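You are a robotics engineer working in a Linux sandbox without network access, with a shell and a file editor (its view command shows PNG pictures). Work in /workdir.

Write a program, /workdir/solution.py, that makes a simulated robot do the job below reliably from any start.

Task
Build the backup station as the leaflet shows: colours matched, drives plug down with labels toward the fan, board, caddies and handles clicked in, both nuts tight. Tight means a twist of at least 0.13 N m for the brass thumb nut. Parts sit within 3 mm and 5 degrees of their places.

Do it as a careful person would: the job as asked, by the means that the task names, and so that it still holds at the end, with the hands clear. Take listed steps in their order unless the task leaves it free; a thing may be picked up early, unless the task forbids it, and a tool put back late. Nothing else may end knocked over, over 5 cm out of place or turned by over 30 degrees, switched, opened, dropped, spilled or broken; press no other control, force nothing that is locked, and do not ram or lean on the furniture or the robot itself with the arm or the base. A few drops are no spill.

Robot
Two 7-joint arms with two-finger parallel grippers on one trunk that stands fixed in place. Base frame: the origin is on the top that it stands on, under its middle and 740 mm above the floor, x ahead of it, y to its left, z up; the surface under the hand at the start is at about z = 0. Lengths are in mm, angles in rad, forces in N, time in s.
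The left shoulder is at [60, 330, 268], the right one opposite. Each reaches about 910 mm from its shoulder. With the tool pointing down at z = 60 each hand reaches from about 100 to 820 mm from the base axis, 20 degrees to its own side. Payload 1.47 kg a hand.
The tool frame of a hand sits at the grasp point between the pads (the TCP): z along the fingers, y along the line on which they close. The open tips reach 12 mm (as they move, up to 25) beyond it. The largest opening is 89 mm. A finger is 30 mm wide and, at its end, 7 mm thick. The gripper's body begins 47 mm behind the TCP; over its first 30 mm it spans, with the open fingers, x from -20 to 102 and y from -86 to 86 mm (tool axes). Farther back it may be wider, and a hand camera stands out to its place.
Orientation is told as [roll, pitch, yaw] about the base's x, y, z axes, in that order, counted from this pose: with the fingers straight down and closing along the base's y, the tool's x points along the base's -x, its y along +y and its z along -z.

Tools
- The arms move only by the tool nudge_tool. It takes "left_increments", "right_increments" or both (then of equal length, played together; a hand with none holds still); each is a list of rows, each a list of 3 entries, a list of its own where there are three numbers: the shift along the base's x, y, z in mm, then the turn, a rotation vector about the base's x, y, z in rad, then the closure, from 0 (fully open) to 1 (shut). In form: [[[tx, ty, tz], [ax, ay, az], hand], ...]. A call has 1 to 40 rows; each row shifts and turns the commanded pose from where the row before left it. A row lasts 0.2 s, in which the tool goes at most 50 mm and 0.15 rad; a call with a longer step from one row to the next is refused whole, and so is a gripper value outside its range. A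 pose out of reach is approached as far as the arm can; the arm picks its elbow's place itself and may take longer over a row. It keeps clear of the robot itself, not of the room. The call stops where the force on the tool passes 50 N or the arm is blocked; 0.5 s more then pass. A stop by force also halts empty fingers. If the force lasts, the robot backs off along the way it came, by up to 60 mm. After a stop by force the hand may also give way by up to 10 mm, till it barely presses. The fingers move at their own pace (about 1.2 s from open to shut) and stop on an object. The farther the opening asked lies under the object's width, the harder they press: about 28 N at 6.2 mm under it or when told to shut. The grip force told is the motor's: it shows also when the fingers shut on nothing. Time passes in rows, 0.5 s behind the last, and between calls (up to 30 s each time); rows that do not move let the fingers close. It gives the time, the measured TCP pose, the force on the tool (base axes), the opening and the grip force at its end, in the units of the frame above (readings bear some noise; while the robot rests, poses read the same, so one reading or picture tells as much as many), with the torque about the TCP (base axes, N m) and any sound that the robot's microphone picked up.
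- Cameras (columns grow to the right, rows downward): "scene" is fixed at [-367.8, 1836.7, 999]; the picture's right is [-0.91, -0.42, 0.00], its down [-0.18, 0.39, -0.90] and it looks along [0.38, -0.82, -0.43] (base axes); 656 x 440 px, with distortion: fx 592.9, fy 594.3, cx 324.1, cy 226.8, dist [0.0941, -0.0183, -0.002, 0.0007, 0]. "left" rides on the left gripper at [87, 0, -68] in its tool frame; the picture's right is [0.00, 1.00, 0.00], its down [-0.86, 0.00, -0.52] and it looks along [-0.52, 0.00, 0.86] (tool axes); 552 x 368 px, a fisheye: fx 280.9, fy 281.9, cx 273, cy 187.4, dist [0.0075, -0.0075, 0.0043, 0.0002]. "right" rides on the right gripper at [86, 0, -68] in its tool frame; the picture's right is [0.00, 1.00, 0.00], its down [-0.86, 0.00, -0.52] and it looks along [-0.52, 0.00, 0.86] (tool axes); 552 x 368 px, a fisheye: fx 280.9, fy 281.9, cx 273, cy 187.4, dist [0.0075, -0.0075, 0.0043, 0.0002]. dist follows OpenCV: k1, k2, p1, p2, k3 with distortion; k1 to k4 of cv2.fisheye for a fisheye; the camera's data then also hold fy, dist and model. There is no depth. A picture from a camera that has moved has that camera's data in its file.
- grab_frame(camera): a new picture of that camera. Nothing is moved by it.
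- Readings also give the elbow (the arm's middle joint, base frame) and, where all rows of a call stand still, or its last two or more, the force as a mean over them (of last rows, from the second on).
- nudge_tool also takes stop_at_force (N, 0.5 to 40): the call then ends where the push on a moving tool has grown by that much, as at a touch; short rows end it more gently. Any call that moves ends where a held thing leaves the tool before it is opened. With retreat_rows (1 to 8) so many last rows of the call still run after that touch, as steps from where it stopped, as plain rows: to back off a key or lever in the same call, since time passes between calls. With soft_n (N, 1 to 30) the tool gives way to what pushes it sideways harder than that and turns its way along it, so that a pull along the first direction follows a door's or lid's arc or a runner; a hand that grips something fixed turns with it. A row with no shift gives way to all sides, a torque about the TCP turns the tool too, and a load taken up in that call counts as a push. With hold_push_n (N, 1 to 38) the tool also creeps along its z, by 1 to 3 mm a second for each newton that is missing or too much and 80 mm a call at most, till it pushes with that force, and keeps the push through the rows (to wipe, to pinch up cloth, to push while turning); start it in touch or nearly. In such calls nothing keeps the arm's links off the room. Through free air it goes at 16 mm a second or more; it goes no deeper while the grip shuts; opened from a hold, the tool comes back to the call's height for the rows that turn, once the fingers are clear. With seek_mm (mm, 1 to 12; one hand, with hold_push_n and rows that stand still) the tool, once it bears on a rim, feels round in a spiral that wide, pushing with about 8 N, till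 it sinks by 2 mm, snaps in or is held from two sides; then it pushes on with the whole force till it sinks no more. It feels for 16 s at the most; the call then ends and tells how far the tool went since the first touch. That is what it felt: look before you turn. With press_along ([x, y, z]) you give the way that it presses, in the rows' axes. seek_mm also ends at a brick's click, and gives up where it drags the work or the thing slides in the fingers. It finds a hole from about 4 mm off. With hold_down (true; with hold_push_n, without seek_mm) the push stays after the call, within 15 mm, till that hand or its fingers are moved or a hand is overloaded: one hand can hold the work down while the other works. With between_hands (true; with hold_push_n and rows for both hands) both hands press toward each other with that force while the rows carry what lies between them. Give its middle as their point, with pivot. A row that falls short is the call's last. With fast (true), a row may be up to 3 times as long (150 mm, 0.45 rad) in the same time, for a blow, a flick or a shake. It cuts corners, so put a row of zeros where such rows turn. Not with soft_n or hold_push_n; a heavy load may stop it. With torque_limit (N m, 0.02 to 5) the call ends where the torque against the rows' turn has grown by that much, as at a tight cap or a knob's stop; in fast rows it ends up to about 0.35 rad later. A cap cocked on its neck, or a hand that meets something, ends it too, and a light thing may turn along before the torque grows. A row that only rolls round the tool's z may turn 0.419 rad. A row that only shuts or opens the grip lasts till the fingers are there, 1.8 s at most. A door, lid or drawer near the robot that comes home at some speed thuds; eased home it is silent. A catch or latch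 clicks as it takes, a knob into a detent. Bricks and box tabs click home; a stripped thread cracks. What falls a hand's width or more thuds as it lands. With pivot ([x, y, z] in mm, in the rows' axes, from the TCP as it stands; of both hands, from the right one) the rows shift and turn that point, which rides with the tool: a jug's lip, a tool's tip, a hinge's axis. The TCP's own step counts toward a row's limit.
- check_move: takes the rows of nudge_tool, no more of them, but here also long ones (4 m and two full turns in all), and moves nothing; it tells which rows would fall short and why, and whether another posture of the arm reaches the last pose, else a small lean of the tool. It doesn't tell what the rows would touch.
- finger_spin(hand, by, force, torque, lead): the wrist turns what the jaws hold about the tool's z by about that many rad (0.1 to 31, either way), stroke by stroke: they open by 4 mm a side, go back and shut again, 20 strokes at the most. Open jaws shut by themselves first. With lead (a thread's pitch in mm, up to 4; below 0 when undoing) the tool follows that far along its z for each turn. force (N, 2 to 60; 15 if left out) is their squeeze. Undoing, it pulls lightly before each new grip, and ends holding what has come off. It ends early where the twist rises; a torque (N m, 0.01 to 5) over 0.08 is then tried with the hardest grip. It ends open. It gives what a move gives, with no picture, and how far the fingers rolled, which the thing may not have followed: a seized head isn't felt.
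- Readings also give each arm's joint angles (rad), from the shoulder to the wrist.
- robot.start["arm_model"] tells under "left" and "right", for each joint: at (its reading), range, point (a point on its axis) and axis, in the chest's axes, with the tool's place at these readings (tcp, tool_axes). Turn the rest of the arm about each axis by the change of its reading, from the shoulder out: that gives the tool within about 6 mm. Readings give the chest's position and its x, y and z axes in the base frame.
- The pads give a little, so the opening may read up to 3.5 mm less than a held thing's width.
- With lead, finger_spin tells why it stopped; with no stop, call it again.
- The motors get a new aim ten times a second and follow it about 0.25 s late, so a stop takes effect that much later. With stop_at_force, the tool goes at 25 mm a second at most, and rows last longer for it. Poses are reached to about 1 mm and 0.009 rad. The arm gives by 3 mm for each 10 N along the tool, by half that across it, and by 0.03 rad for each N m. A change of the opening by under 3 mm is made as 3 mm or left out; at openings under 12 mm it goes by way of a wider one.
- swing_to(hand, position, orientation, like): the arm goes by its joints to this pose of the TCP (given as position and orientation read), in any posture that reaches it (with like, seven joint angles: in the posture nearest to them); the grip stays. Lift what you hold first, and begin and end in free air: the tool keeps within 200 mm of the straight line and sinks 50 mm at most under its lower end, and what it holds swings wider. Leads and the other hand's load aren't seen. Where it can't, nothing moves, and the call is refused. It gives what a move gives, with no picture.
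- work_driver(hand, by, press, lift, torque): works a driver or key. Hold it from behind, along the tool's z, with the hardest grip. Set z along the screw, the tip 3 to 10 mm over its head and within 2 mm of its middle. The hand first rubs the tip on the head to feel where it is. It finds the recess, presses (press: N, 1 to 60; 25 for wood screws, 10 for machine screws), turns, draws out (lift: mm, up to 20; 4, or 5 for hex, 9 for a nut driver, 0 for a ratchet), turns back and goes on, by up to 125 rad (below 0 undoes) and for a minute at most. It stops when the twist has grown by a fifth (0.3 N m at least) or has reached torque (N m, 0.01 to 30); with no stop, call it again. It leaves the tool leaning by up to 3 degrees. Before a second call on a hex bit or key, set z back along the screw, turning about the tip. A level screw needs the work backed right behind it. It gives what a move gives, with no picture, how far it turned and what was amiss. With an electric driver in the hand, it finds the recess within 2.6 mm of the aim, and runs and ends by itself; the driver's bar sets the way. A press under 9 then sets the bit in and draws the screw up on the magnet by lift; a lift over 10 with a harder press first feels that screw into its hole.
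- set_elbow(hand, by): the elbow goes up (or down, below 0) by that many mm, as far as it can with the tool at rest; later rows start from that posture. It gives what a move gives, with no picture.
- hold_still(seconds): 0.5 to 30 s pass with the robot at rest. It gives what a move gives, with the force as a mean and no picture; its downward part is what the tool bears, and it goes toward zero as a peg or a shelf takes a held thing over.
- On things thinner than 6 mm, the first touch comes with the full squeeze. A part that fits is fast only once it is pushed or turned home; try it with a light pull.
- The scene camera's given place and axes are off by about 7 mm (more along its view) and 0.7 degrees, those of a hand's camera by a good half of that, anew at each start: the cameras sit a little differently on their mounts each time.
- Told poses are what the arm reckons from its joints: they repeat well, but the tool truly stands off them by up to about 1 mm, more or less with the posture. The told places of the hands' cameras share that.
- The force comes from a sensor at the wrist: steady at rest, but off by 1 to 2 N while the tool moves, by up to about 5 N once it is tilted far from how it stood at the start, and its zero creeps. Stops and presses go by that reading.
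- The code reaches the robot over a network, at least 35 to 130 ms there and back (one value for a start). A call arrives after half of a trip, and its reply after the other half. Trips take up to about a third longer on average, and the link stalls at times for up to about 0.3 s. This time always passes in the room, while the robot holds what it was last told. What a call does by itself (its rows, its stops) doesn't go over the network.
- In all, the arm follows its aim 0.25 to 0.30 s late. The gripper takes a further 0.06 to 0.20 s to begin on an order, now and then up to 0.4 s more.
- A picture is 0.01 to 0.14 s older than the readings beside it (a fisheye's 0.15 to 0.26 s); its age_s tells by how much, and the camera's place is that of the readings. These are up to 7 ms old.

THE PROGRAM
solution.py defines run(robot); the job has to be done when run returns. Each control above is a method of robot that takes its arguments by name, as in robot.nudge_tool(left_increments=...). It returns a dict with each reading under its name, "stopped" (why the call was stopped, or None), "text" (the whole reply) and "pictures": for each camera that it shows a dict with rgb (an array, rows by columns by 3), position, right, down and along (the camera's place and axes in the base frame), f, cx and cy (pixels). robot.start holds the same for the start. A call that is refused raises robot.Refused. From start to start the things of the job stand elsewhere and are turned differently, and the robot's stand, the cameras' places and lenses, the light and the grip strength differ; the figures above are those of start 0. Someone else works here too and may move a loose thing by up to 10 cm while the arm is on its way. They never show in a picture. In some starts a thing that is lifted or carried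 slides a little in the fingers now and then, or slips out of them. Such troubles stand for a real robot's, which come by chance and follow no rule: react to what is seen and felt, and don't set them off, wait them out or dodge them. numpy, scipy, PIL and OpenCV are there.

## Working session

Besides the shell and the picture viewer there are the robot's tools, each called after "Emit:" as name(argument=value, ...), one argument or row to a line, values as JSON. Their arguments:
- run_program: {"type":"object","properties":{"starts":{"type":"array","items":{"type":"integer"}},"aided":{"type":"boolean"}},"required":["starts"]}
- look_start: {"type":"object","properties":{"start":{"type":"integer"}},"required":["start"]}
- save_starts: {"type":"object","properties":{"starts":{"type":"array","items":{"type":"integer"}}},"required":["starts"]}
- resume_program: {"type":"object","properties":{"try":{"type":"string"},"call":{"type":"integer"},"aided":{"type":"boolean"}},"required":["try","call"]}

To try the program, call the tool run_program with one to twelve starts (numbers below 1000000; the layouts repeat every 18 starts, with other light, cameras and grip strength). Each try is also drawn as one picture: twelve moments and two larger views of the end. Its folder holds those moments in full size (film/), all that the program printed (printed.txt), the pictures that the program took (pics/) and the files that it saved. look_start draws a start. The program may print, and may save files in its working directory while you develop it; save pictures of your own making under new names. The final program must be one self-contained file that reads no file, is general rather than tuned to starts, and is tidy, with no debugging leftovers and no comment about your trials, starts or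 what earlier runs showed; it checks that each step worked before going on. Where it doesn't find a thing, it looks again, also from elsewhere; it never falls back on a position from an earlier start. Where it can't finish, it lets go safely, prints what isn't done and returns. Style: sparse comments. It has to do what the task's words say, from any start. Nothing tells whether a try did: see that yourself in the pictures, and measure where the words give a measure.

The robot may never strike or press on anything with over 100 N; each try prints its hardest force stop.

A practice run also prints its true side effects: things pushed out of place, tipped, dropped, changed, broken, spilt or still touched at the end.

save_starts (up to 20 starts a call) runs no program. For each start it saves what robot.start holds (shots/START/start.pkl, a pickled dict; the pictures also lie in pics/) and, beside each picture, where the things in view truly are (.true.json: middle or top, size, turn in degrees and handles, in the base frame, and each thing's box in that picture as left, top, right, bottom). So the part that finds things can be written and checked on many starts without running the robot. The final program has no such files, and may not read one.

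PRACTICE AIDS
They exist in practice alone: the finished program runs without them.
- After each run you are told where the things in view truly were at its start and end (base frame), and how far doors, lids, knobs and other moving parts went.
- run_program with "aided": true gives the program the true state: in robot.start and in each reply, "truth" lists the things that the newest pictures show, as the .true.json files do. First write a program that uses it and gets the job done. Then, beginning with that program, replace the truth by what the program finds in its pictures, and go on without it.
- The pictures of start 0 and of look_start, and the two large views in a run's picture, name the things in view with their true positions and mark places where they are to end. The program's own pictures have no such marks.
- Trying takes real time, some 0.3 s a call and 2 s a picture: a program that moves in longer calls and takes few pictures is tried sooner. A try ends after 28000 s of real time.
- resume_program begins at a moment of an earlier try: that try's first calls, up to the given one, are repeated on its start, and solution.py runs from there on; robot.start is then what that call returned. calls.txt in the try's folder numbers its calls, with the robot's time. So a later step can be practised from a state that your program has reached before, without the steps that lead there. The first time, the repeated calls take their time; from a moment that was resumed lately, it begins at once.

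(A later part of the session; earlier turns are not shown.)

Emit:
run_program(
  starts=[199,200,202,203,204,211,205,207,213,214,216,219],
)

```text
start 199: the program ran to its end; ended at 2001 s after 1023 calls; force stops 0; side effects: none; picture: runs/030_start199/film.png
truly, at the start (base frame, mm): backup station housing middle [476.0, 3.0, 68.0], turned -91.0 degrees; backup drive middle [491.0, 325.0, 56.0], turned -94.0 degrees; backup drive middle [489.0, 287.0, 56.0], turned 86.0 degrees; backup drive middle [486.0, 249.0, 56.0], turned 86.0 degrees; backup drive middle [483.0, 211.0, 56.0], turned -94.0 degrees; case fan middle [480.0, 167.0, 46.0], turned -94.0 degrees; dust filter middle [388.0, -412.0, 55.0], turned -93.0 degrees; station lid middle [297.0, 10.0, 21.0], turned -92.0 degrees; red caddy middle [396.0, -243.0, 52.0], turned -93.0 degrees; red caddy handle middle [369.0, 267.0, 10.0], turned -76.0 degrees; yellow caddy middle [392.0, -333.0, 52.0], turned -93.0 degrees; yellow caddy handle middle [258.0, 356.0, 8.0], turned -89.0 degrees; green caddy middle [398.0, -199.0, 52.0], turned -93.0 degrees; green caddy handle middle [337.0, 171.0, 10.0], turned -124.0 degrees; blue caddy middle [394.0, -288.0, 52.0], turned -93.0 degrees; blue caddy handle middle [204.0, 239.0, 8.0], turned 160.0 degrees
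truly, at the end (base frame, mm): backup station housing middle [475.0, 2.0, 68.0], turned -91.0 degrees; station lid middle [475.0, 2.0, 121.0], turned -91.0 degrees; brass thumb nut middle [474.0, -102.0, 131.0], turned -168.0 degrees; caddy rack middle [393.0, -307.0, 13.0], turned -93.0 degrees; white contact bridge middle [424.0, 507.0, 20.0], turned -93.0 degrees; contact block middle [399.0, 568.0, 8.0], turned -93.0 degrees; drive rack middle [486.0, 245.0, 13.0], turned -94.0 degrees
board: done
dust filter: done
fan: done
blue caddy: done
green caddy: done
yellow caddy: done
red caddy: done
drive in the blue caddy: done
drive in the green caddy: done
drive in the yellow caddy: done
drive in the red caddy: done
blue handle: done
green handle: done
yellow handle: done
red handle: done
lid: stopped in row 7 (left hand): the held thing left the tool; the commanded pose is now the measured one; trying again
lid: done
nut at the board end: done
nut at the fan end: done

start 200: the program ran to its end; ended at 1867 s after 1029 calls; force stops 0; side effects: none; picture: runs/030_start200/film.png
truly, at the start (base frame, mm): backup station housing middle [418.0, -93.0, 68.0], turned -106.0 degrees; backup drive middle [519.0, 235.0, 56.0], turned -99.0 degrees; backup drive middle [513.0, 197.0, 56.0], turned 81.0 degrees; backup drive middle [507.0, 160.0, 56.0], turned 81.0 degrees; backup drive middle [502.0, 122.0, 56.0], turned -99.0 degrees; case fan middle [495.0, 79.0, 46.0], turned -99.0 degrees; dust filter middle [356.0, -470.0, 55.0], turned -99.0 degrees; station lid middle [177.0, -114.0, 21.0], turned -146.0 degrees; red caddy middle [382.0, -303.0, 52.0], turned -99.0 degrees; red caddy handle middle [225.0, 40.0, 8.0], turned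 107.0 degrees; yellow caddy middle [368.0, -392.0, 52.0], turned -99.0 degrees; yellow caddy handle middle [359.0, 283.0, 10.0], turned -97.0 degrees; green caddy middle [389.0, -259.0, 52.0], turned -99.0 degrees; green caddy handle middle [297.0, 140.0, 8.0], turned -7.0 degrees; blue caddy middle [375.0, -348.0, 52.0], turned -99.0 degrees; blue caddy handle middle [371.0, 72.0, 8.0], turned 163.0 degrees
truly, at the end (base frame, mm): backup station housing middle [418.0, -93.0, 68.0], turned -107.0 degrees; station lid middle [418.0, -93.0, 121.0], turned -107.0 degrees; brass thumb nut middle [388.0, -193.0, 131.0], turned -27.0 degrees; brass thumb nut middle [448.0, 6.0, 131.0], turned 142.0 degrees; caddy rack middle [372.0, -365.0, 13.0], turned -99.0 degrees; locking pin middle [437.0, 435.0, 14.0], turned -104.0 degrees; locking pin middle [446.0, 474.0, 14.0], turned -104.0 degrees; white contact bridge middle [507.0, 418.0, 20.0], turned -104.0 degrees; blue contact bridge middle [517.0, 456.0, 20.0], turned -104.0 degrees; contact block middle [495.0, 483.0, 8.0], turned -104.0 degrees
board: done
dust filter: done
fan: done
blue caddy: done
green caddy: done
yellow caddy: done
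red caddy: done
drive in the blue caddy: done
drive in the green caddy: done
drive in the yellow caddy: done
drive in the red caddy: done
blue handle: done
green handle: done
yellow handle: done
red handle: done
lid: done
nut at the board end: done
nut at the fan end: done

start 202: the program ran to its end; ended at 1704 s after 888 calls; force stops 0; side effects: none; picture: runs/030_start202/film.png
truly, at the start (base frame, mm): backup station housing middle [481.0, -20.0, 68.0], turned -103.0 degrees; backup drive middle [481.0, 312.0, 56.0], turned -94.0 degrees; backup drive middle [478.0, 274.0, 56.0], turned 86.0 degrees; backup drive middle [475.0, 236.0, 56.0], turned 86.0 degrees; backup drive middle [473.0, 198.0, 56.0], turned -94.0 degrees; case fan middle [470.0, 154.0, 46.0], turned -94.0 degrees; dust filter middle [331.0, -425.0, 55.0], turned -103.0 degrees; station lid middle [290.0, 35.0, 21.0], turned 87.0 degrees; red caddy middle [368.0, -260.0, 52.0], turned -103.0 degrees; red caddy handle middle [195.0, 230.0, 8.0], turned -172.0 degrees; yellow caddy middle [348.0, -348.0, 52.0], turned -103.0 degrees; yellow caddy handle middle [244.0, 350.0, 8.0], turned -173.0 degrees; green caddy middle [378.0, -216.0, 52.0], turned -103.0 degrees; green caddy handle middle [359.0, 219.0, 10.0], turned -95.0 degrees; blue caddy middle [358.0, -304.0, 52.0], turned -103.0 degrees; blue caddy handle middle [360.0, 276.0, 10.0], turned -79.0 degrees
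truly, at the end (base frame, mm): backup station housing middle [481.0, -20.0, 68.0], turned -103.0 degrees; station lid middle [480.0, -20.0, 121.0], turned 77.0 degrees; brass thumb nut middle [505.0, 81.0, 131.0], turned -68.0 degrees; brass thumb nut middle [457.0, -121.0, 131.0], turned 61.0 degrees; caddy rack middle [354.0, -322.0, 13.0], turned -103.0 degrees; locking pin middle [367.0, 502.0, 14.0], turned -92.0 degrees; white contact bridge middle [440.0, 499.0, 20.0], turned -92.0 degrees; contact block middle [414.0, 560.0, 8.0], turned -92.0 degrees; drive rack middle [475.0, 232.0, 13.0], turned -94.0 degrees
board: done
dust filter: done
fan: done
blue caddy: done
green caddy: done
yellow caddy: done
red caddy: done
drive in the blue caddy: done
drive in the green caddy: done
drive in the yellow caddy: done
drive in the red caddy: done
blue handle: done
green handle: done
yellow handle: done
red handle: done
lid: done
nut at the board end: done
nut at the fan end: done

start 203: the program ran to its end; ended at 1688 s after 898 calls; force stops 0; side effects: none; picture: runs/030_start203/film.png
truly, at the start (base frame, mm): backup station housing middle [462.0, -34.0, 68.0], turned -98.0 degrees; backup drive middle [527.0, 304.0, 56.0], turned -99.0 degrees; backup drive middle [520.0, 266.0, 56.0], turned 81.0 degrees; backup drive middle [514.0, 229.0, 56.0], turned 81.0 degrees; backup drive middle [508.0, 192.0, 56.0], turned -99.0 degrees; case fan middle [501.0, 148.0, 46.0], turned -99.0 degrees; dust filter middle [415.0, -473.0, 55.0], turned -99.0 degrees; station lid middle [284.0, -24.0, 21.0], turned 119.0 degrees; red caddy middle [440.0, -306.0, 52.0], turned -99.0 degrees; red caddy handle middle [390.0, 162.0, 8.0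], turned -165.0 degrees; yellow caddy middle [426.0, -395.0, 52.0], turned -99.0 degrees; yellow caddy handle middle [220.0, 227.0, 8.0], turned 154.0 degrees; green caddy middle [446.0, -261.0, 52.0], turned -99.0 degrees; green caddy handle middle [302.0, 142.0, 8.0], turned -120.0 degrees; blue caddy middle [433.0, -350.0, 52.0], turned -99.0 degrees; blue caddy handle middle [373.0, 295.0, 8.0], turned 45.0 degrees
truly, at the end (base frame, mm): backup station housing middle [459.0, -33.0, 68.0], turned -97.0 degrees; backup drive middle [459.0, -38.0, 64.0], turned -97.0 degrees; backup drive middle [465.0, 18.0, 64.0], turned -97.0 degrees; backup drive middle [462.0, -9.0, 64.0], turned -97.0 degrees; backup drive middle [454.0, -65.0, 64.0], turned -97.0 degrees; case fan middle [452.0, -93.0, 64.0], turned -97.0 degrees; dust filter middle [448.0, -117.0, 59.0], turned -97.0 degrees; station lid middle [459.0, -34.0, 121.0], turned 82.0 degrees; red caddy middle [466.0, 18.0, 56.0], turned -97.0 degrees; red caddy handle middle [466.0, 18.0, 112.0], turned -96.0 degrees; yellow caddy middle [462.0, -10.0, 56.0], turned -97.0 degrees; yellow caddy handle middle [462.0, -10.0, 112.0], turned -97.0 degrees; green caddy middle [458.0, -37.0, 56.0], turned -97.0 degrees; green caddy handle middle [458.0, -37.0, 112.0], turned -97.0 degrees; blue caddy middle [455.0, -65.0, 56.0], turned -97.0 degrees; blue caddy handle middle [455.0, -65.0, 112.0], turned 83.0 degrees
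board: done
dust filter: done
fan: done
blue caddy: done
green caddy: done
yellow caddy: done
red caddy: done
drive in the blue caddy: done
drive in the green caddy: done
drive in the yellow caddy: done
drive in the red caddy: done
blue handle: done
green handle: done
yellow handle: done
red handle: done
lid: the fingers missed it; trying again
lid: done
nut at the board end: done
nut at the fan end: done

start 204: the program ran to its end; ended at 1941 s after 1078 calls; force stops 0; side effects: none; picture: runs/030_start204/film.png
truly, at the start (base frame, mm): backup station housing middle [434.0, 38.0, 68.0], turned -96.0 degrees; backup drive middle [431.0, 376.0, 56.0], turned -80.0 degrees; backup drive middle [437.0, 339.0, 56.0], turned 100.0 degrees; backup drive middle [443.0, 301.0, 56.0], turned 100.0 degrees; backup drive middle [450.0, 264.0, 56.0], turned -80.0 degrees; case fan middle [457.0, 220.0, 46.0], turned -80.0 degrees; dust filter middle [483.0, -383.0, 55.0], turned -78.0 degrees; station lid middle [197.0, 14.0, 21.0], turned -79.0 degrees; red caddy middle [447.0, -218.0, 52.0], turned -78.0 degrees; red caddy handle middle [292.0, 9.0, 8.0], turned -7.0 degrees; yellow caddy middle [466.0, -306.0, 52.0], turned -78.0 degrees; yellow caddy handle middle [172.0, 350.0, 8.0], turned 164.0 degrees; green caddy middle [438.0, -174.0, 52.0], turned -78.0 degrees; green caddy handle middle [327.0, 267.0, 8.0], turned -154.0 degrees; blue caddy middle [457.0, -262.0, 52.0], turned -78.0 degrees; blue caddy handle middle [183.0, 226.0, 8.0], turned 73.0 degrees
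truly, at the end (base frame, mm): backup station housing middle [431.0, 37.0, 68.0], turned -97.0 degrees; station lid middle [431.0, 37.0, 121.0], turned -98.0 degrees; brass thumb nut middle [418.0, -66.0, 131.0], turned -172.0 degrees; brass thumb nut middle [444.0, 140.0, 131.0], turned -58.0 degrees; white contact bridge middle [386.0, 521.0, 20.0], turned -87.0 degrees; blue contact bridge middle [384.0, 561.0, 20.0], turned -87.0 degrees; white thermal switch middle [309.0, 597.0, 20.0], turned -87.0 degrees; contact block middle [355.0, 580.0, 8.0], turned -87.0 degrees; red contact bridge middle [382.0, 601.0, 20.0], turned -87.0 degrees; caddy rack middle [460.0, -280.0, 13.0], turned -78.0 degrees; yellow fuse middle [307.0, 637.0, 20.0], turned -87.0 degrees; drive rack middle [443.0, 297.0, 13.0], turned -81.0 degrees; white contact bridge middle [380.0, 641.0, 20.0], turned -87.0 degrees
board: done
dust filter: done
fan: done
blue caddy: done
green caddy: done
yellow caddy: done
red caddy: done
drive in the blue caddy: done
drive in the green caddy: done
drive in the yellow caddy: done
drive in the red caddy: stopped in row 1 (left hand): the held thing left the tool; the commanded pose is now the measured one; trying again
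drive in the red caddy: done
blue handle: done
green handle: done
yellow handle: done
red handle: done
lid: done
nut at the board end: done
nut at the fan end: done

start 211: the program ran to its end; ended at 1641 s after 918 calls; force stops 0; side effects: none; picture: runs/030_start211/film.png
truly, at the start (base frame, mm): backup station housing middle [478.0, -301.0, 68.0], turned -70.0 degrees; backup drive middle [432.0, 24.0, 56.0], turned -82.0 degrees; backup drive middle [438.0, -14.0, 56.0], turned 98.0 degrees; backup drive middle [443.0, -52.0, 56.0], turned 98.0 degrees; backup drive middle [449.0, -89.0, 56.0], turned -82.0 degrees; case fan middle [455.0, -133.0, 46.0], turned -82.0 degrees; dust filter middle [497.0, -668.0, 55.0], turned -87.0 degrees; station lid middle [303.0, -415.0, 21.0], turned -112.0 degrees; red caddy middle [487.0, -499.0, 52.0], turned -87.0 degrees; red caddy handle middle [372.0, 178.0, 8.0], turned 105.0 degrees; yellow caddy middle [492.0, -589.0, 52.0], turned -87.0 degrees; yellow caddy handle middle [269.0, 59.0, 8.0], turned -91.0 degrees; green caddy middle [485.0, -454.0, 52.0], turned -87.0 degrees; green caddy handle middle [289.0, -158.0, 8.0], turned 91.0 degrees; blue caddy middle [490.0, -544.0, 52.0], turned -87.0 degrees; blue caddy handle middle [313.0, 112.0, 8.0], turned -93.0 degrees
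truly, at the end (base frame, mm): backup station housing middle [478.0, -301.0, 68.0], turned -70.0 degrees; station lid middle [478.0, -301.0, 121.0], turned -71.0 degrees; red caddy handle middle [460.0, -252.0, 112.0], turned 110.0 degrees; brass thumb nut middle [513.0, -399.0, 131.0], turned -52.0 degrees; brass thumb nut middle [443.0, -203.0, 131.0], turned 100.0 degrees; yellow fuse middle [321.0, 350.0, 20.0], turned -87.0 degrees; white thermal switch middle [323.0, 310.0, 20.0], turned -87.0 degrees; white contact bridge middle [393.0, 354.0, 20.0], turned -87.0 degrees; red contact bridge middle [396.0, 314.0, 20.0], turned -87.0 degrees; locking pin middle [325.0, 270.0, 14.0], turned -87.0 degrees; battery lid middle [249.0, 567.0, 7.0], turned -85.0 degrees; battery shell middle [368.0, 573.0, 21.0], turned -87.0 degrees; contact block middle [369.0, 293.0, 8.0], turned -87.0 degrees; blue contact bridge middle [398.0, 274.0, 20.0], turned -87.0 degrees; locking pin middle [327.0, 230.0, 14.0], turned -87.0 degrees; white contact bridge middle [400.0, 234.0, 20.0], turned -87.0 degrees
board: done
dust filter: done
fan: done
blue caddy: done
green caddy: done
yellow caddy: done
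red caddy: done
drive in the blue caddy: done
drive in the green caddy: done
drive in the yellow caddy: done
drive in the red caddy: done
blue handle: done
green handle: done
yellow handle: the fingers missed it; trying again
yellow handle: done
red handle: done
lid: done
nut at the board end: done
nut at the fan end: done

start 205: the program ran to its end; ended at 2008 s after 1092 calls; force stops 0; side effects: none; picture: runs/030_start205/film.png
truly, at the start (base frame, mm): backup station housing middle [390.0, -96.0, 68.0], turned -92.0 degrees; backup drive middle [474.0, 274.0, 56.0], turned -104.0 degrees; backup drive middle [465.0, 237.0, 56.0], turned 76.0 degrees; backup drive middle [455.0, 201.0, 56.0], turned 76.0 degrees; backup drive middle [446.0, 164.0, 56.0], turned -104.0 degrees; case fan middle [435.0, 121.0, 46.0], turned -104.0 degrees; dust filter middle [323.0, -455.0, 55.0], turned -100.0 degrees; station lid middle [204.0, 99.0, 21.0], turned 165.0 degrees; red caddy middle [351.0, -289.0, 52.0], turned -100.0 degrees; red caddy handle middle [262.0, -121.0, 8.0], turned -153.0 degrees; yellow caddy middle [336.0, -377.0, 52.0], turned -100.0 degrees; yellow caddy handle middle [278.0, 189.0, 10.0], turned -132.0 degrees; green caddy middle [359.0, -244.0, 52.0], turned -100.0 degrees; green caddy handle middle [235.0, 330.0, 8.0], turned 93.0 degrees; blue caddy middle [344.0, -333.0, 52.0], turned -100.0 degrees; blue caddy handle middle [311.0, 241.0, 10.0], turned -105.0 degrees
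truly, at the end (base frame, mm): backup station housing middle [390.0, -96.0, 68.0], turned -92.0 degrees; station lid middle [390.0, -97.0, 121.0], turned 87.0 degrees; brass thumb nut middle [394.0, 7.0, 131.0], turned 148.0 degrees; brass thumb nut middle [386.0, -200.0, 131.0], turned -33.0 degrees; locking pin middle [358.0, 458.0, 14.0], turned -100.0 degrees; locking pin middle [365.0, 497.0, 14.0], turned -100.0 degrees; caddy rack middle [340.0, -351.0, 13.0], turned -100.0 degrees; white thermal switch middle [371.0, 537.0, 20.0], turned -100.0 degrees; white contact bridge middle [430.0, 446.0, 20.0], turned -100.0 degrees; blue contact bridge middle [436.0, 485.0, 20.0], turned -100.0 degrees; contact block middle [412.0, 509.0, 8.0], turned -100.0 degrees; yellow fuse middle [378.0, 576.0, 20.0], turned -100.0 degrees; red contact bridge middle [443.0, 524.0, 20.0], turned -100.0 degrees; white contact bridge middle [450.0, 564.0, 20.0], turned -100.0 degrees; drive rack middle [454.0, 197.0, 13.0], turned -104.0 degrees
board: done
dust filter: done
fan: done
blue caddy: done
green caddy: done
yellow caddy: done
red caddy: done
drive in the blue caddy: done
drive in the green caddy: done
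drive in the yellow caddy: done
drive in the red caddy: done
blue handle: stopped in row 8 (left hand): the held thing left the tool; the commanded pose is now the measured one; trying again
blue handle: done
green handle: done
yellow handle: done
red handle: done
lid: stopped (left hand): the held thing left the tool; the commanded pose is now the measured one; trying again
lid: done
nut at the board end: done
nut at the fan end: stopped in row 6 (right hand): the held thing left the tool; the commanded pose is now the measured one; trying again
nut at the fan end: done

start 207: the program ran to its end; ended at 1772 s after 958 calls; force stops 0; side effects: none; picture: runs/030_start207/film.png
truly, at the start (base frame, mm): backup station housing middle [473.0, -23.0, 68.0], turned 99.0 degrees; backup drive middle [522.0, 310.0, 56.0], turned -88.0 degrees; backup drive middle [523.0, 272.0, 56.0], turned 92.0 degrees; backup drive middle [525.0, 234.0, 56.0], turned 92.0 degrees; backup drive middle [526.0, 196.0, 56.0], turned -88.0 degrees; case fan middle [528.0, 153.0, 46.0], turned -88.0 degrees; dust filter middle [439.0, -401.0, 55.0], turned -72.0 degrees; station lid middle [214.0, -42.0, 21.0], turned -104.0 degrees; red caddy middle [388.0, -240.0, 52.0], turned -72.0 degrees; red caddy handle middle [261.0, 226.0, 8.0], turned 65.0 degrees; yellow caddy middle [415.0, -326.0, 52.0], turned -72.0 degrees; yellow caddy handle middle [325.0, 150.0, 8.0], turned 106.0 degrees; green caddy middle [374.0, -197.0, 52.0], turned -72.0 degrees; green caddy handle middle [174.0, 315.0, 8.0], turned 139.0 degrees; blue caddy middle [402.0, -283.0, 52.0], turned -72.0 degrees; blue caddy handle middle [367.0, 252.0, 8.0], turned 104.0 degrees
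truly, at the end (base frame, mm): backup station housing middle [472.0, -24.0, 68.0], turned 99.0 degrees; station lid middle [473.0, -23.0, 121.0], turned -81.0 degrees; brass thumb nut middle [488.0, -126.0, 131.0], turned 102.0 degrees; brass thumb nut middle [456.0, 79.0, 131.0], turned 162.0 degrees; locking pin middle [419.0, 495.0, 14.0], turned -96.0 degrees; caddy rack middle [407.0, -300.0, 13.0], turned -72.0 degrees; locking pin middle [424.0, 535.0, 14.0], turned -96.0 degrees; white thermal switch middle [428.0, 575.0, 20.0], turned -96.0 degrees; white contact bridge middle [492.0, 488.0, 20.0], turned -96.0 degrees; blue contact bridge middle [496.0, 527.0, 20.0], turned -96.0 degrees; yellow fuse middle [433.0, 615.0, 20.0], turned -96.0 degrees; contact block middle [471.0, 550.0, 8.0], turned -96.0 degrees; red contact bridge middle [501.0, 567.0, 20.0], turned -96.0 degrees; white contact bridge middle [505.0, 607.0, 20.0], turned -96.0 degrees
board: done
dust filter: done
fan: done
blue caddy: done
green caddy: done
yellow caddy: done
red caddy: done
drive in the blue caddy: done
drive in the green caddy: done
drive in the yellow caddy: done
drive in the red caddy: done
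blue handle: done
green handle: done
yellow handle: done
red handle: done
lid: done
nut at the board end: done
nut at the fan end: done

start 213: the program ran to its end; ended at 1791 s after 1014 calls; force stops 0; side effects: none; picture: runs/030_start213/film.png
truly, at the start (base frame, mm): backup station housing middle [373.0, -129.0, 68.0], turned -102.0 degrees; backup drive middle [473.0, 253.0, 56.0], turned -104.0 degrees; backup drive middle [463.0, 216.0, 56.0], turned 76.0 degrees; backup drive middle [454.0, 180.0, 56.0], turned 76.0 degrees; backup drive middle [445.0, 143.0, 56.0], turned -104.0 degrees; case fan middle [434.0, 100.0, 46.0], turned -104.0 degrees; dust filter middle [328.0, -514.0, 55.0], turned -95.0 degrees; station lid middle [206.0, -42.0, 21.0], turned -100.0 degrees; red caddy middle [343.0, -346.0, 52.0], turned -95.0 degrees; red caddy handle middle [240.0, 258.0, 8.0], turned 28.0 degrees; yellow caddy middle [335.0, -436.0, 52.0], turned -95.0 degrees; yellow caddy handle middle [311.0, 84.0, 8.0], turned 79.0 degrees; green caddy middle [348.0, -301.0, 52.0], turned -95.0 degrees; green caddy handle middle [188.0, 152.0, 8.0], turned -163.0 degrees; blue caddy middle [339.0, -391.0, 52.0], turned -95.0 degrees; blue caddy handle middle [336.0, 173.0, 8.0], turned -55.0 degrees
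truly, at the end (base frame, mm): backup station housing middle [373.0, -130.0, 68.0], turned -102.0 degrees; station lid middle [373.0, -131.0, 121.0], turned -102.0 degrees; brass thumb nut middle [351.0, -232.0, 131.0], turned 145.0 degrees; brass thumb nut middle [394.0, -28.0, 131.0], turned 133.0 degrees; caddy rack middle [337.0, -409.0, 13.0], turned -95.0 degrees; locking pin middle [386.0, 424.0, 14.0], turned -102.0 degrees; locking pin middle [394.0, 463.0, 14.0], turned -102.0 degrees; white thermal switch middle [403.0, 502.0, 20.0], turned -102.0 degrees; yellow fuse middle [411.0, 541.0, 20.0], turned -102.0 degrees; white contact bridge middle [457.0, 408.0, 20.0], turned -102.0 degrees; blue contact bridge middle [466.0, 448.0, 20.0], turned -102.0 degrees; contact block middle [442.0, 473.0, 8.0], turned -102.0 degrees; red contact bridge middle [474.0, 487.0, 20.0], turned -102.0 degrees; white contact bridge middle [482.0, 526.0, 20.0], turned -102.0 degrees
board: done
dust filter: done
fan: done
blue caddy: done
green caddy: done
yellow caddy: done
red caddy: done
drive in the blue caddy: done
drive in the green caddy: done
drive in the yellow caddy: done
drive in the red caddy: done
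blue handle: done
green handle: done
yellow handle: done
red handle: done
lid: done
nut at the board end: done
nut at the fan end: done

start 214: the program ran to its end; ended at 2490 s after 1625 calls; force stops 0; side effects: none; picture: runs/030_start214/film.png
truly, at the start (base frame, mm): backup station housing middle [403.0, -47.0, 68.0], turned -94.0 degrees; backup drive middle [442.0, 277.0, 56.0], turned -102.0 degrees; backup drive middle [433.0, 240.0, 56.0], turned 78.0 degrees; backup drive middle [425.0, 202.0, 56.0], turned 78.0 degrees; backup drive middle [417.0, 165.0, 56.0], turned -102.0 degrees; case fan middle [408.0, 122.0, 46.0], turned -102.0 degrees; dust filter middle [328.0, -474.0, 55.0], turned -101.0 degrees; station lid middle [190.0, -70.0, 21.0], turned -142.0 degrees; red caddy middle [361.0, -308.0, 52.0], turned -101.0 degrees; red caddy handle middle [275.0, 185.0, 8.0], turned 101.0 degrees; yellow caddy middle [343.0, -396.0, 52.0], turned -101.0 degrees; yellow caddy handle middle [573.0, 256.0, 8.0], turned -140.0 degrees; green caddy middle [369.0, -264.0, 52.0], turned -101.0 degrees; green caddy handle middle [310.0, 327.0, 8.0], turned -119.0 degrees; blue caddy middle [352.0, -352.0, 52.0], turned -101.0 degrees; blue caddy handle middle [239.0, 98.0, 8.0], turned -100.0 degrees
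truly, at the end (base frame, mm): backup station housing middle [403.0, -47.0, 68.0], turned -94.0 degrees; station lid middle [404.0, -47.0, 121.0], turned -94.0 degrees; brass thumb nut middle [411.0, 56.0, 131.0], turned 50.0 degrees; brass thumb nut middle [348.0, 39.0, 5.0], turned -139.0 degrees; locking pin middle [342.0, 466.0, 14.0], turned -97.0 degrees; locking pin middle [347.0, 505.0, 14.0], turned -97.0 degrees; caddy rack middle [348.0, -370.0, 13.0], turned -101.0 degrees; white contact bridge middle [414.0, 457.0, 20.0], turned -97.0 degrees; white thermal switch middle [351.0, 545.0, 20.0], turned -97.0 degrees; blue contact bridge middle [419.0, 497.0, 20.0], turned -97.0 degrees; contact block middle [394.0, 520.0, 8.0], turned -97.0 degrees; yellow fuse middle [356.0, 585.0, 20.0], turned -97.0 degrees; red contact bridge middle [424.0, 537.0, 20.0], turned -97.0 degrees; white contact bridge middle [429.0, 576.0, 20.0], turned -97.0 degrees; drive rack middle [425.0, 199.0, 13.0], turned -102.0 degrees
board: done
dust filter: done
fan: done
blue caddy: done
green caddy: done
yellow caddy: done
red caddy: done
drive in the blue caddy: done
drive in the green caddy: done
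drive in the yellow caddy: done
drive in the red caddy: done
blue handle: done
green handle: done
yellow handle: done
red handle: done
lid: done
nut at the board end: stopped (right hand): the held thing left the tool; the commanded pose is now the measured one; trying again
nut at the board end: stopped (right hand): the held thing left the tool; the commanded pose is now the measured one; trying again
nut at the board end: done
nut at the fan end: it was not found within reach; trying again
nut at the fan end: it was not found within reach; trying again
nut at the fan end: it was not found within reach; trying again
nut at the fan end: it was not found within reach; trying again
nut at the fan end: it was not found within reach; trying again
nut at the fan end: it was not found within reach; trying again
nut at the fan end: it was not found within reach; trying again
Stopped because it was not found within reach. Not done: nut at the fan end.

start 216: the program ran to its end; ended at 1703 s after 932 calls; force stops 0; side effects: none; picture: runs/030_start216/film.png
truly, at the start (base frame, mm): backup station housing middle [458.0, -16.0, 68.0], turned -98.0 degrees; backup drive middle [498.0, 317.0, 56.0], turned -94.0 degrees; backup drive middle [495.0, 279.0, 56.0], turned 86.0 degrees; backup drive middle [493.0, 241.0, 56.0], turned 86.0 degrees; backup drive middle [490.0, 204.0, 56.0], turned -94.0 degrees; case fan middle [487.0, 160.0, 46.0], turned -94.0 degrees; dust filter middle [384.0, -446.0, 55.0], turned -87.0 degrees; station lid middle [270.0, -6.0, 21.0], turned 24.0 degrees; red caddy middle [376.0, -278.0, 52.0], turned -87.0 degrees; red caddy handle middle [651.0, 238.0, 8.0], turned -12.0 degrees; yellow caddy middle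 [381.0, -367.0, 52.0], turned -87.0 degrees; yellow caddy handle middle [305.0, 356.0, 8.0], turned -132.0 degrees; green caddy middle [374.0, -233.0, 52.0], turned -87.0 degrees; green caddy handle middle [363.0, 141.0, 8.0], turned 107.0 degrees; blue caddy middle [378.0, -323.0, 52.0], turned -87.0 degrees; blue caddy handle middle [249.0, 212.0, 8.0], turned -137.0 degrees
truly, at the end (base frame, mm): backup station housing middle [458.0, -16.0, 68.0], turned -99.0 degrees; station lid middle [457.0, -17.0, 121.0], turned 81.0 degrees; brass thumb nut middle [442.0, -119.0, 131.0], turned 124.0 degrees; brass thumb nut middle [473.0, 87.0, 131.0], turned -108.0 degrees; caddy rack middle [379.0, -341.0, 13.0], turned -87.0 degrees; locking pin middle [407.0, 501.0, 14.0], turned -97.0 degrees; locking pin middle [411.0, 541.0, 14.0], turned -97.0 degrees; white contact bridge middle [479.0, 493.0, 20.0], turned -97.0 degrees; blue contact bridge middle [484.0, 532.0, 20.0], turned -97.0 degrees; contact block middle [458.0, 556.0, 8.0], turned -97.0 degrees; red contact bridge middle [489.0, 572.0, 20.0], turned -97.0 degrees; white contact bridge middle [493.0, 612.0, 20.0], turned -97.0 degrees; drive rack middle [492.0, 237.0, 13.0], turned -94.0 degrees
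board: done
dust filter: done
fan: done
blue caddy: done
green caddy: done
yellow caddy: done
red caddy: done
drive in the blue caddy: done
drive in the green caddy: done
drive in the yellow caddy: done
drive in the red caddy: done
blue handle: done
green handle: done
yellow handle: done
red handle: done
lid: done
nut at the board end: done
nut at the fan end: done

start 219: the program ran to its end; ended at 1826 s after 951 calls; force stops 0; side effects: none; picture: runs/030_start219/film.png
truly, at the start (base frame, mm): backup station housing middle [426.0, 80.0, 68.0], turned -73.0 degrees; backup drive middle [418.0, 429.0, 56.0], turned -88.0 degrees; backup drive middle [419.0, 391.0, 56.0], turned 92.0 degrees; backup drive middle [420.0, 353.0, 56.0], turned 92.0 degrees; backup drive middle [421.0, 315.0, 56.0], turned -88.0 degrees; case fan middle [423.0, 271.0, 46.0], turned -88.0 degrees; dust filter middle [501.0, -325.0, 55.0], turned -68.0 degrees; station lid middle [210.0, -4.0, 21.0], turned -134.0 degrees; red caddy middle [438.0, -168.0, 52.0], turned -68.0 degrees; red caddy handle middle [525.0, 229.0, 8.0], turned -171.0 degrees; yellow caddy middle [472.0, -252.0, 52.0], turned -68.0 degrees; yellow caddy handle middle [148.0, 218.0, 8.0], turned 127.0 degrees; green caddy middle [421.0, -127.0, 52.0], turned -68.0 degrees; green caddy handle middle [465.0, 567.0, 8.0], turned 60.0 degrees; blue caddy middle [455.0, -210.0, 52.0], turned -68.0 degrees; blue caddy handle middle [272.0, 212.0, 8.0], turned -70.0 degrees
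truly, at the end (base frame, mm): backup station housing middle [426.0, 80.0, 68.0], turned -74.0 degrees; station lid middle [426.0, 80.0, 121.0], turned -74.0 degrees; brass thumb nut middle [396.0, 180.0, 131.0], turned 89.0 degrees; brass thumb nut middle [455.0, -20.0, 131.0], turned -23.0 degrees; locking pin middle [289.0, 588.0, 14.0], turned -83.0 degrees; drive rack middle [420.0, 349.0, 13.0], turned -88.0 degrees; white contact bridge middle [362.0, 596.0, 20.0], turned -83.0 degrees; caddy rack middle [462.0, -227.0, 13.0], turned -68.0 degrees; blue contact bridge middle [357.0, 636.0, 20.0], turned -83.0 degrees; contact block middle [327.0, 653.0, 8.0], turned -83.0 degrees; red contact bridge middle [352.0, 676.0, 20.0], turned -83.0 degrees
board: done
dust filter: done
fan: done
blue caddy: done
green caddy: done
yellow caddy: done
red caddy: stopped in row 3 (left hand): the force on the tool changed by as much as was asked; the commanded pose now lies on the row's line, as far along as the tool got; trying again
red caddy: done
drive in the blue caddy: done
drive in the green caddy: done
drive in the yellow caddy: done
drive in the red caddy: done
blue handle: done
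green handle: done
yellow handle: done
red handle: done
lid: done
nut at the board end: the right arm has no free way; trying again
nut at the board end: the right arm has no free way; trying again
nut at the board end: the right arm has no free way; trying again
nut at the board end: done
nut at the fan end: done
```

View /workdir/runs/030_start214/film.png

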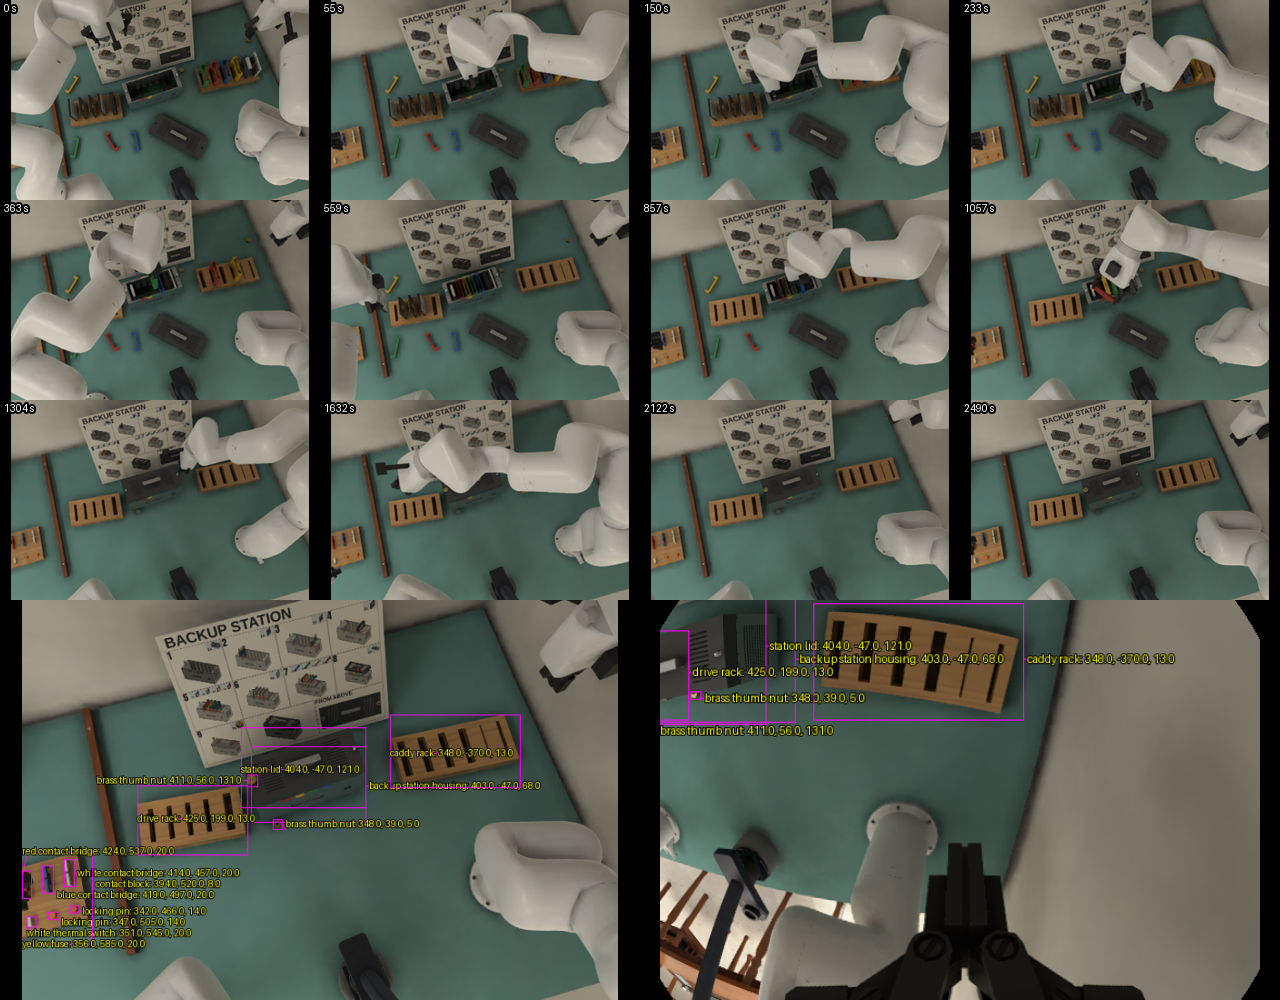

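View /workdir/runs/030_start203/film.png

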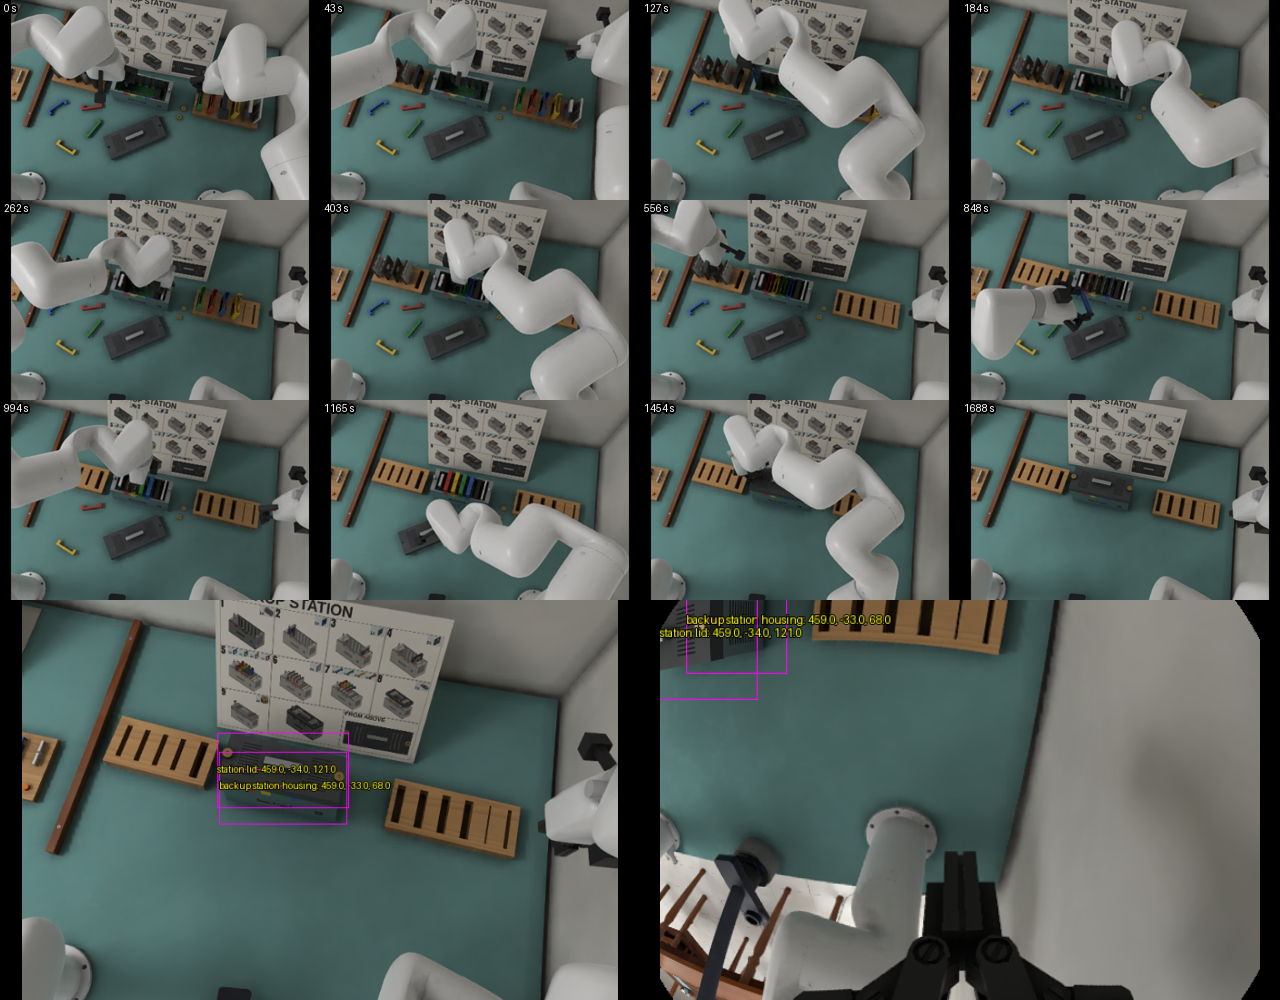

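View /workdir/runs/030_start199/film.png

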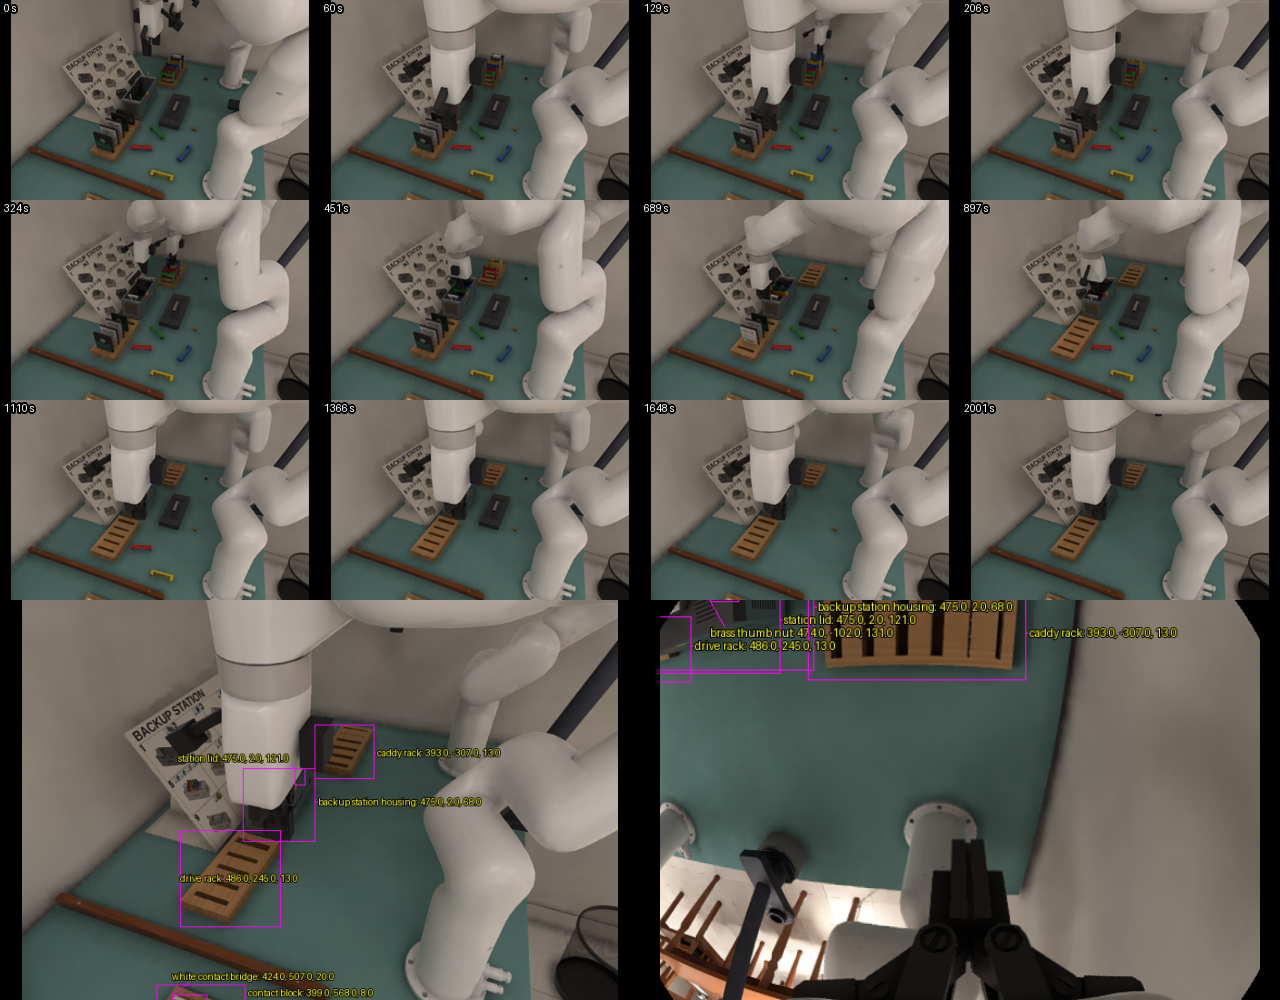

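```bash
cd /workdir/dev; cat fin.py; ls ../runs/030_start214 ../runs/030_start214/film; grep -n "left the tool" ../runs/030_start214/calls.txt; sed -n '830,850p' ../runs/030_start214/calls.txt | cut -c1-250
```

```text
"""helpers for runs of the final build (pics/ only)"""
import glob,json,re,numpy as np,cv2,os
def pics(run):
    d=glob.glob('/workdir/runs/'+run+'*')[0]; T={int(l.split()[0]):float(l.split()[1]) for l in open(d+'/calls.txt')}; o=[]
    for f in glob.glob(d+'/pics/*.png'):
        c,h=os.path.basename(f)[:-4].split('_'); c=int(c)
        j=json.load(open(f[:-3]+'json')) if os.path.exists(f[:-3]+'json') else None
        if c: o.append((c,T.get(c),h,j and np.array(j['position']).round().astype(int).tolist(),f,j))
    G=[l.split() for l in open(d+'/calls.txt') if 'grab' in l]
    return [(int(g[0]),float(g[1]))+p[2:] for g,p in zip(G,sorted(o,key=lambda x:x[0]))]
def sheet(P,cols=3,scale=0.7,g=0.65,out='/tmp/a.png'):
    ims=[]
    for p in P:
        im=((cv2.imread(p[4])/255.)**g*255).astype(np.uint8); im=cv2.resize(im,None,fx=scale,fy=scale,interpolation=cv2.INTER_AREA)
        cv2.putText(im,'%s c%d %s'%(p[4].split('start')[1].split('/')[0],p[0],p[2]),(3,14),0,0.5,(0,255,255),1); ims.append(im)
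    ims+=[0*ims[0]]*(-len(ims)%cols)
    cv2.imwrite(out,np.vstack([np.hstack(ims[i:i+cols]) for i in range(0,len(ims),cols)]))
../runs/030_start214:
calls.txt
film
film.png
pics
printed.txt
solution.py

../runs/030_start214/film:
00_0s.png
01_55s.png
02_150s.png
03_233s.png
04_363s.png
05_559s.png
06_857s.png
07_1057s.png
08_1304s.png
09_1632s.png
10_2122s.png
11_2490s.png
830 1270.7 s nudge_tool
831 1271.7 s hold_still
832 1271.8 s grab_frame
833 1273.4 s nudge_tool
834 1274.8 s nudge_tool
835 1275.6 s nudge_tool
836 1276.4 s nudge_tool
837 1277.2 s nudge_tool
838 1278.0 s nudge_tool
839 1279.1 s nudge_tool
840 1281.3 s nudge_tool
841 1286.7 s swing_to
842 1288.8 s hold_still
843 1290.0 s nudge_tool
844 1297.7 s nudge_tool
845 1299.5 s swing_to
846 1300.5 s hold_still
847 1300.6 s grab_frame
848 1303.0 s nudge_tool
849 1304.0 s hold_still
850 1304.2 s grab_frame
```

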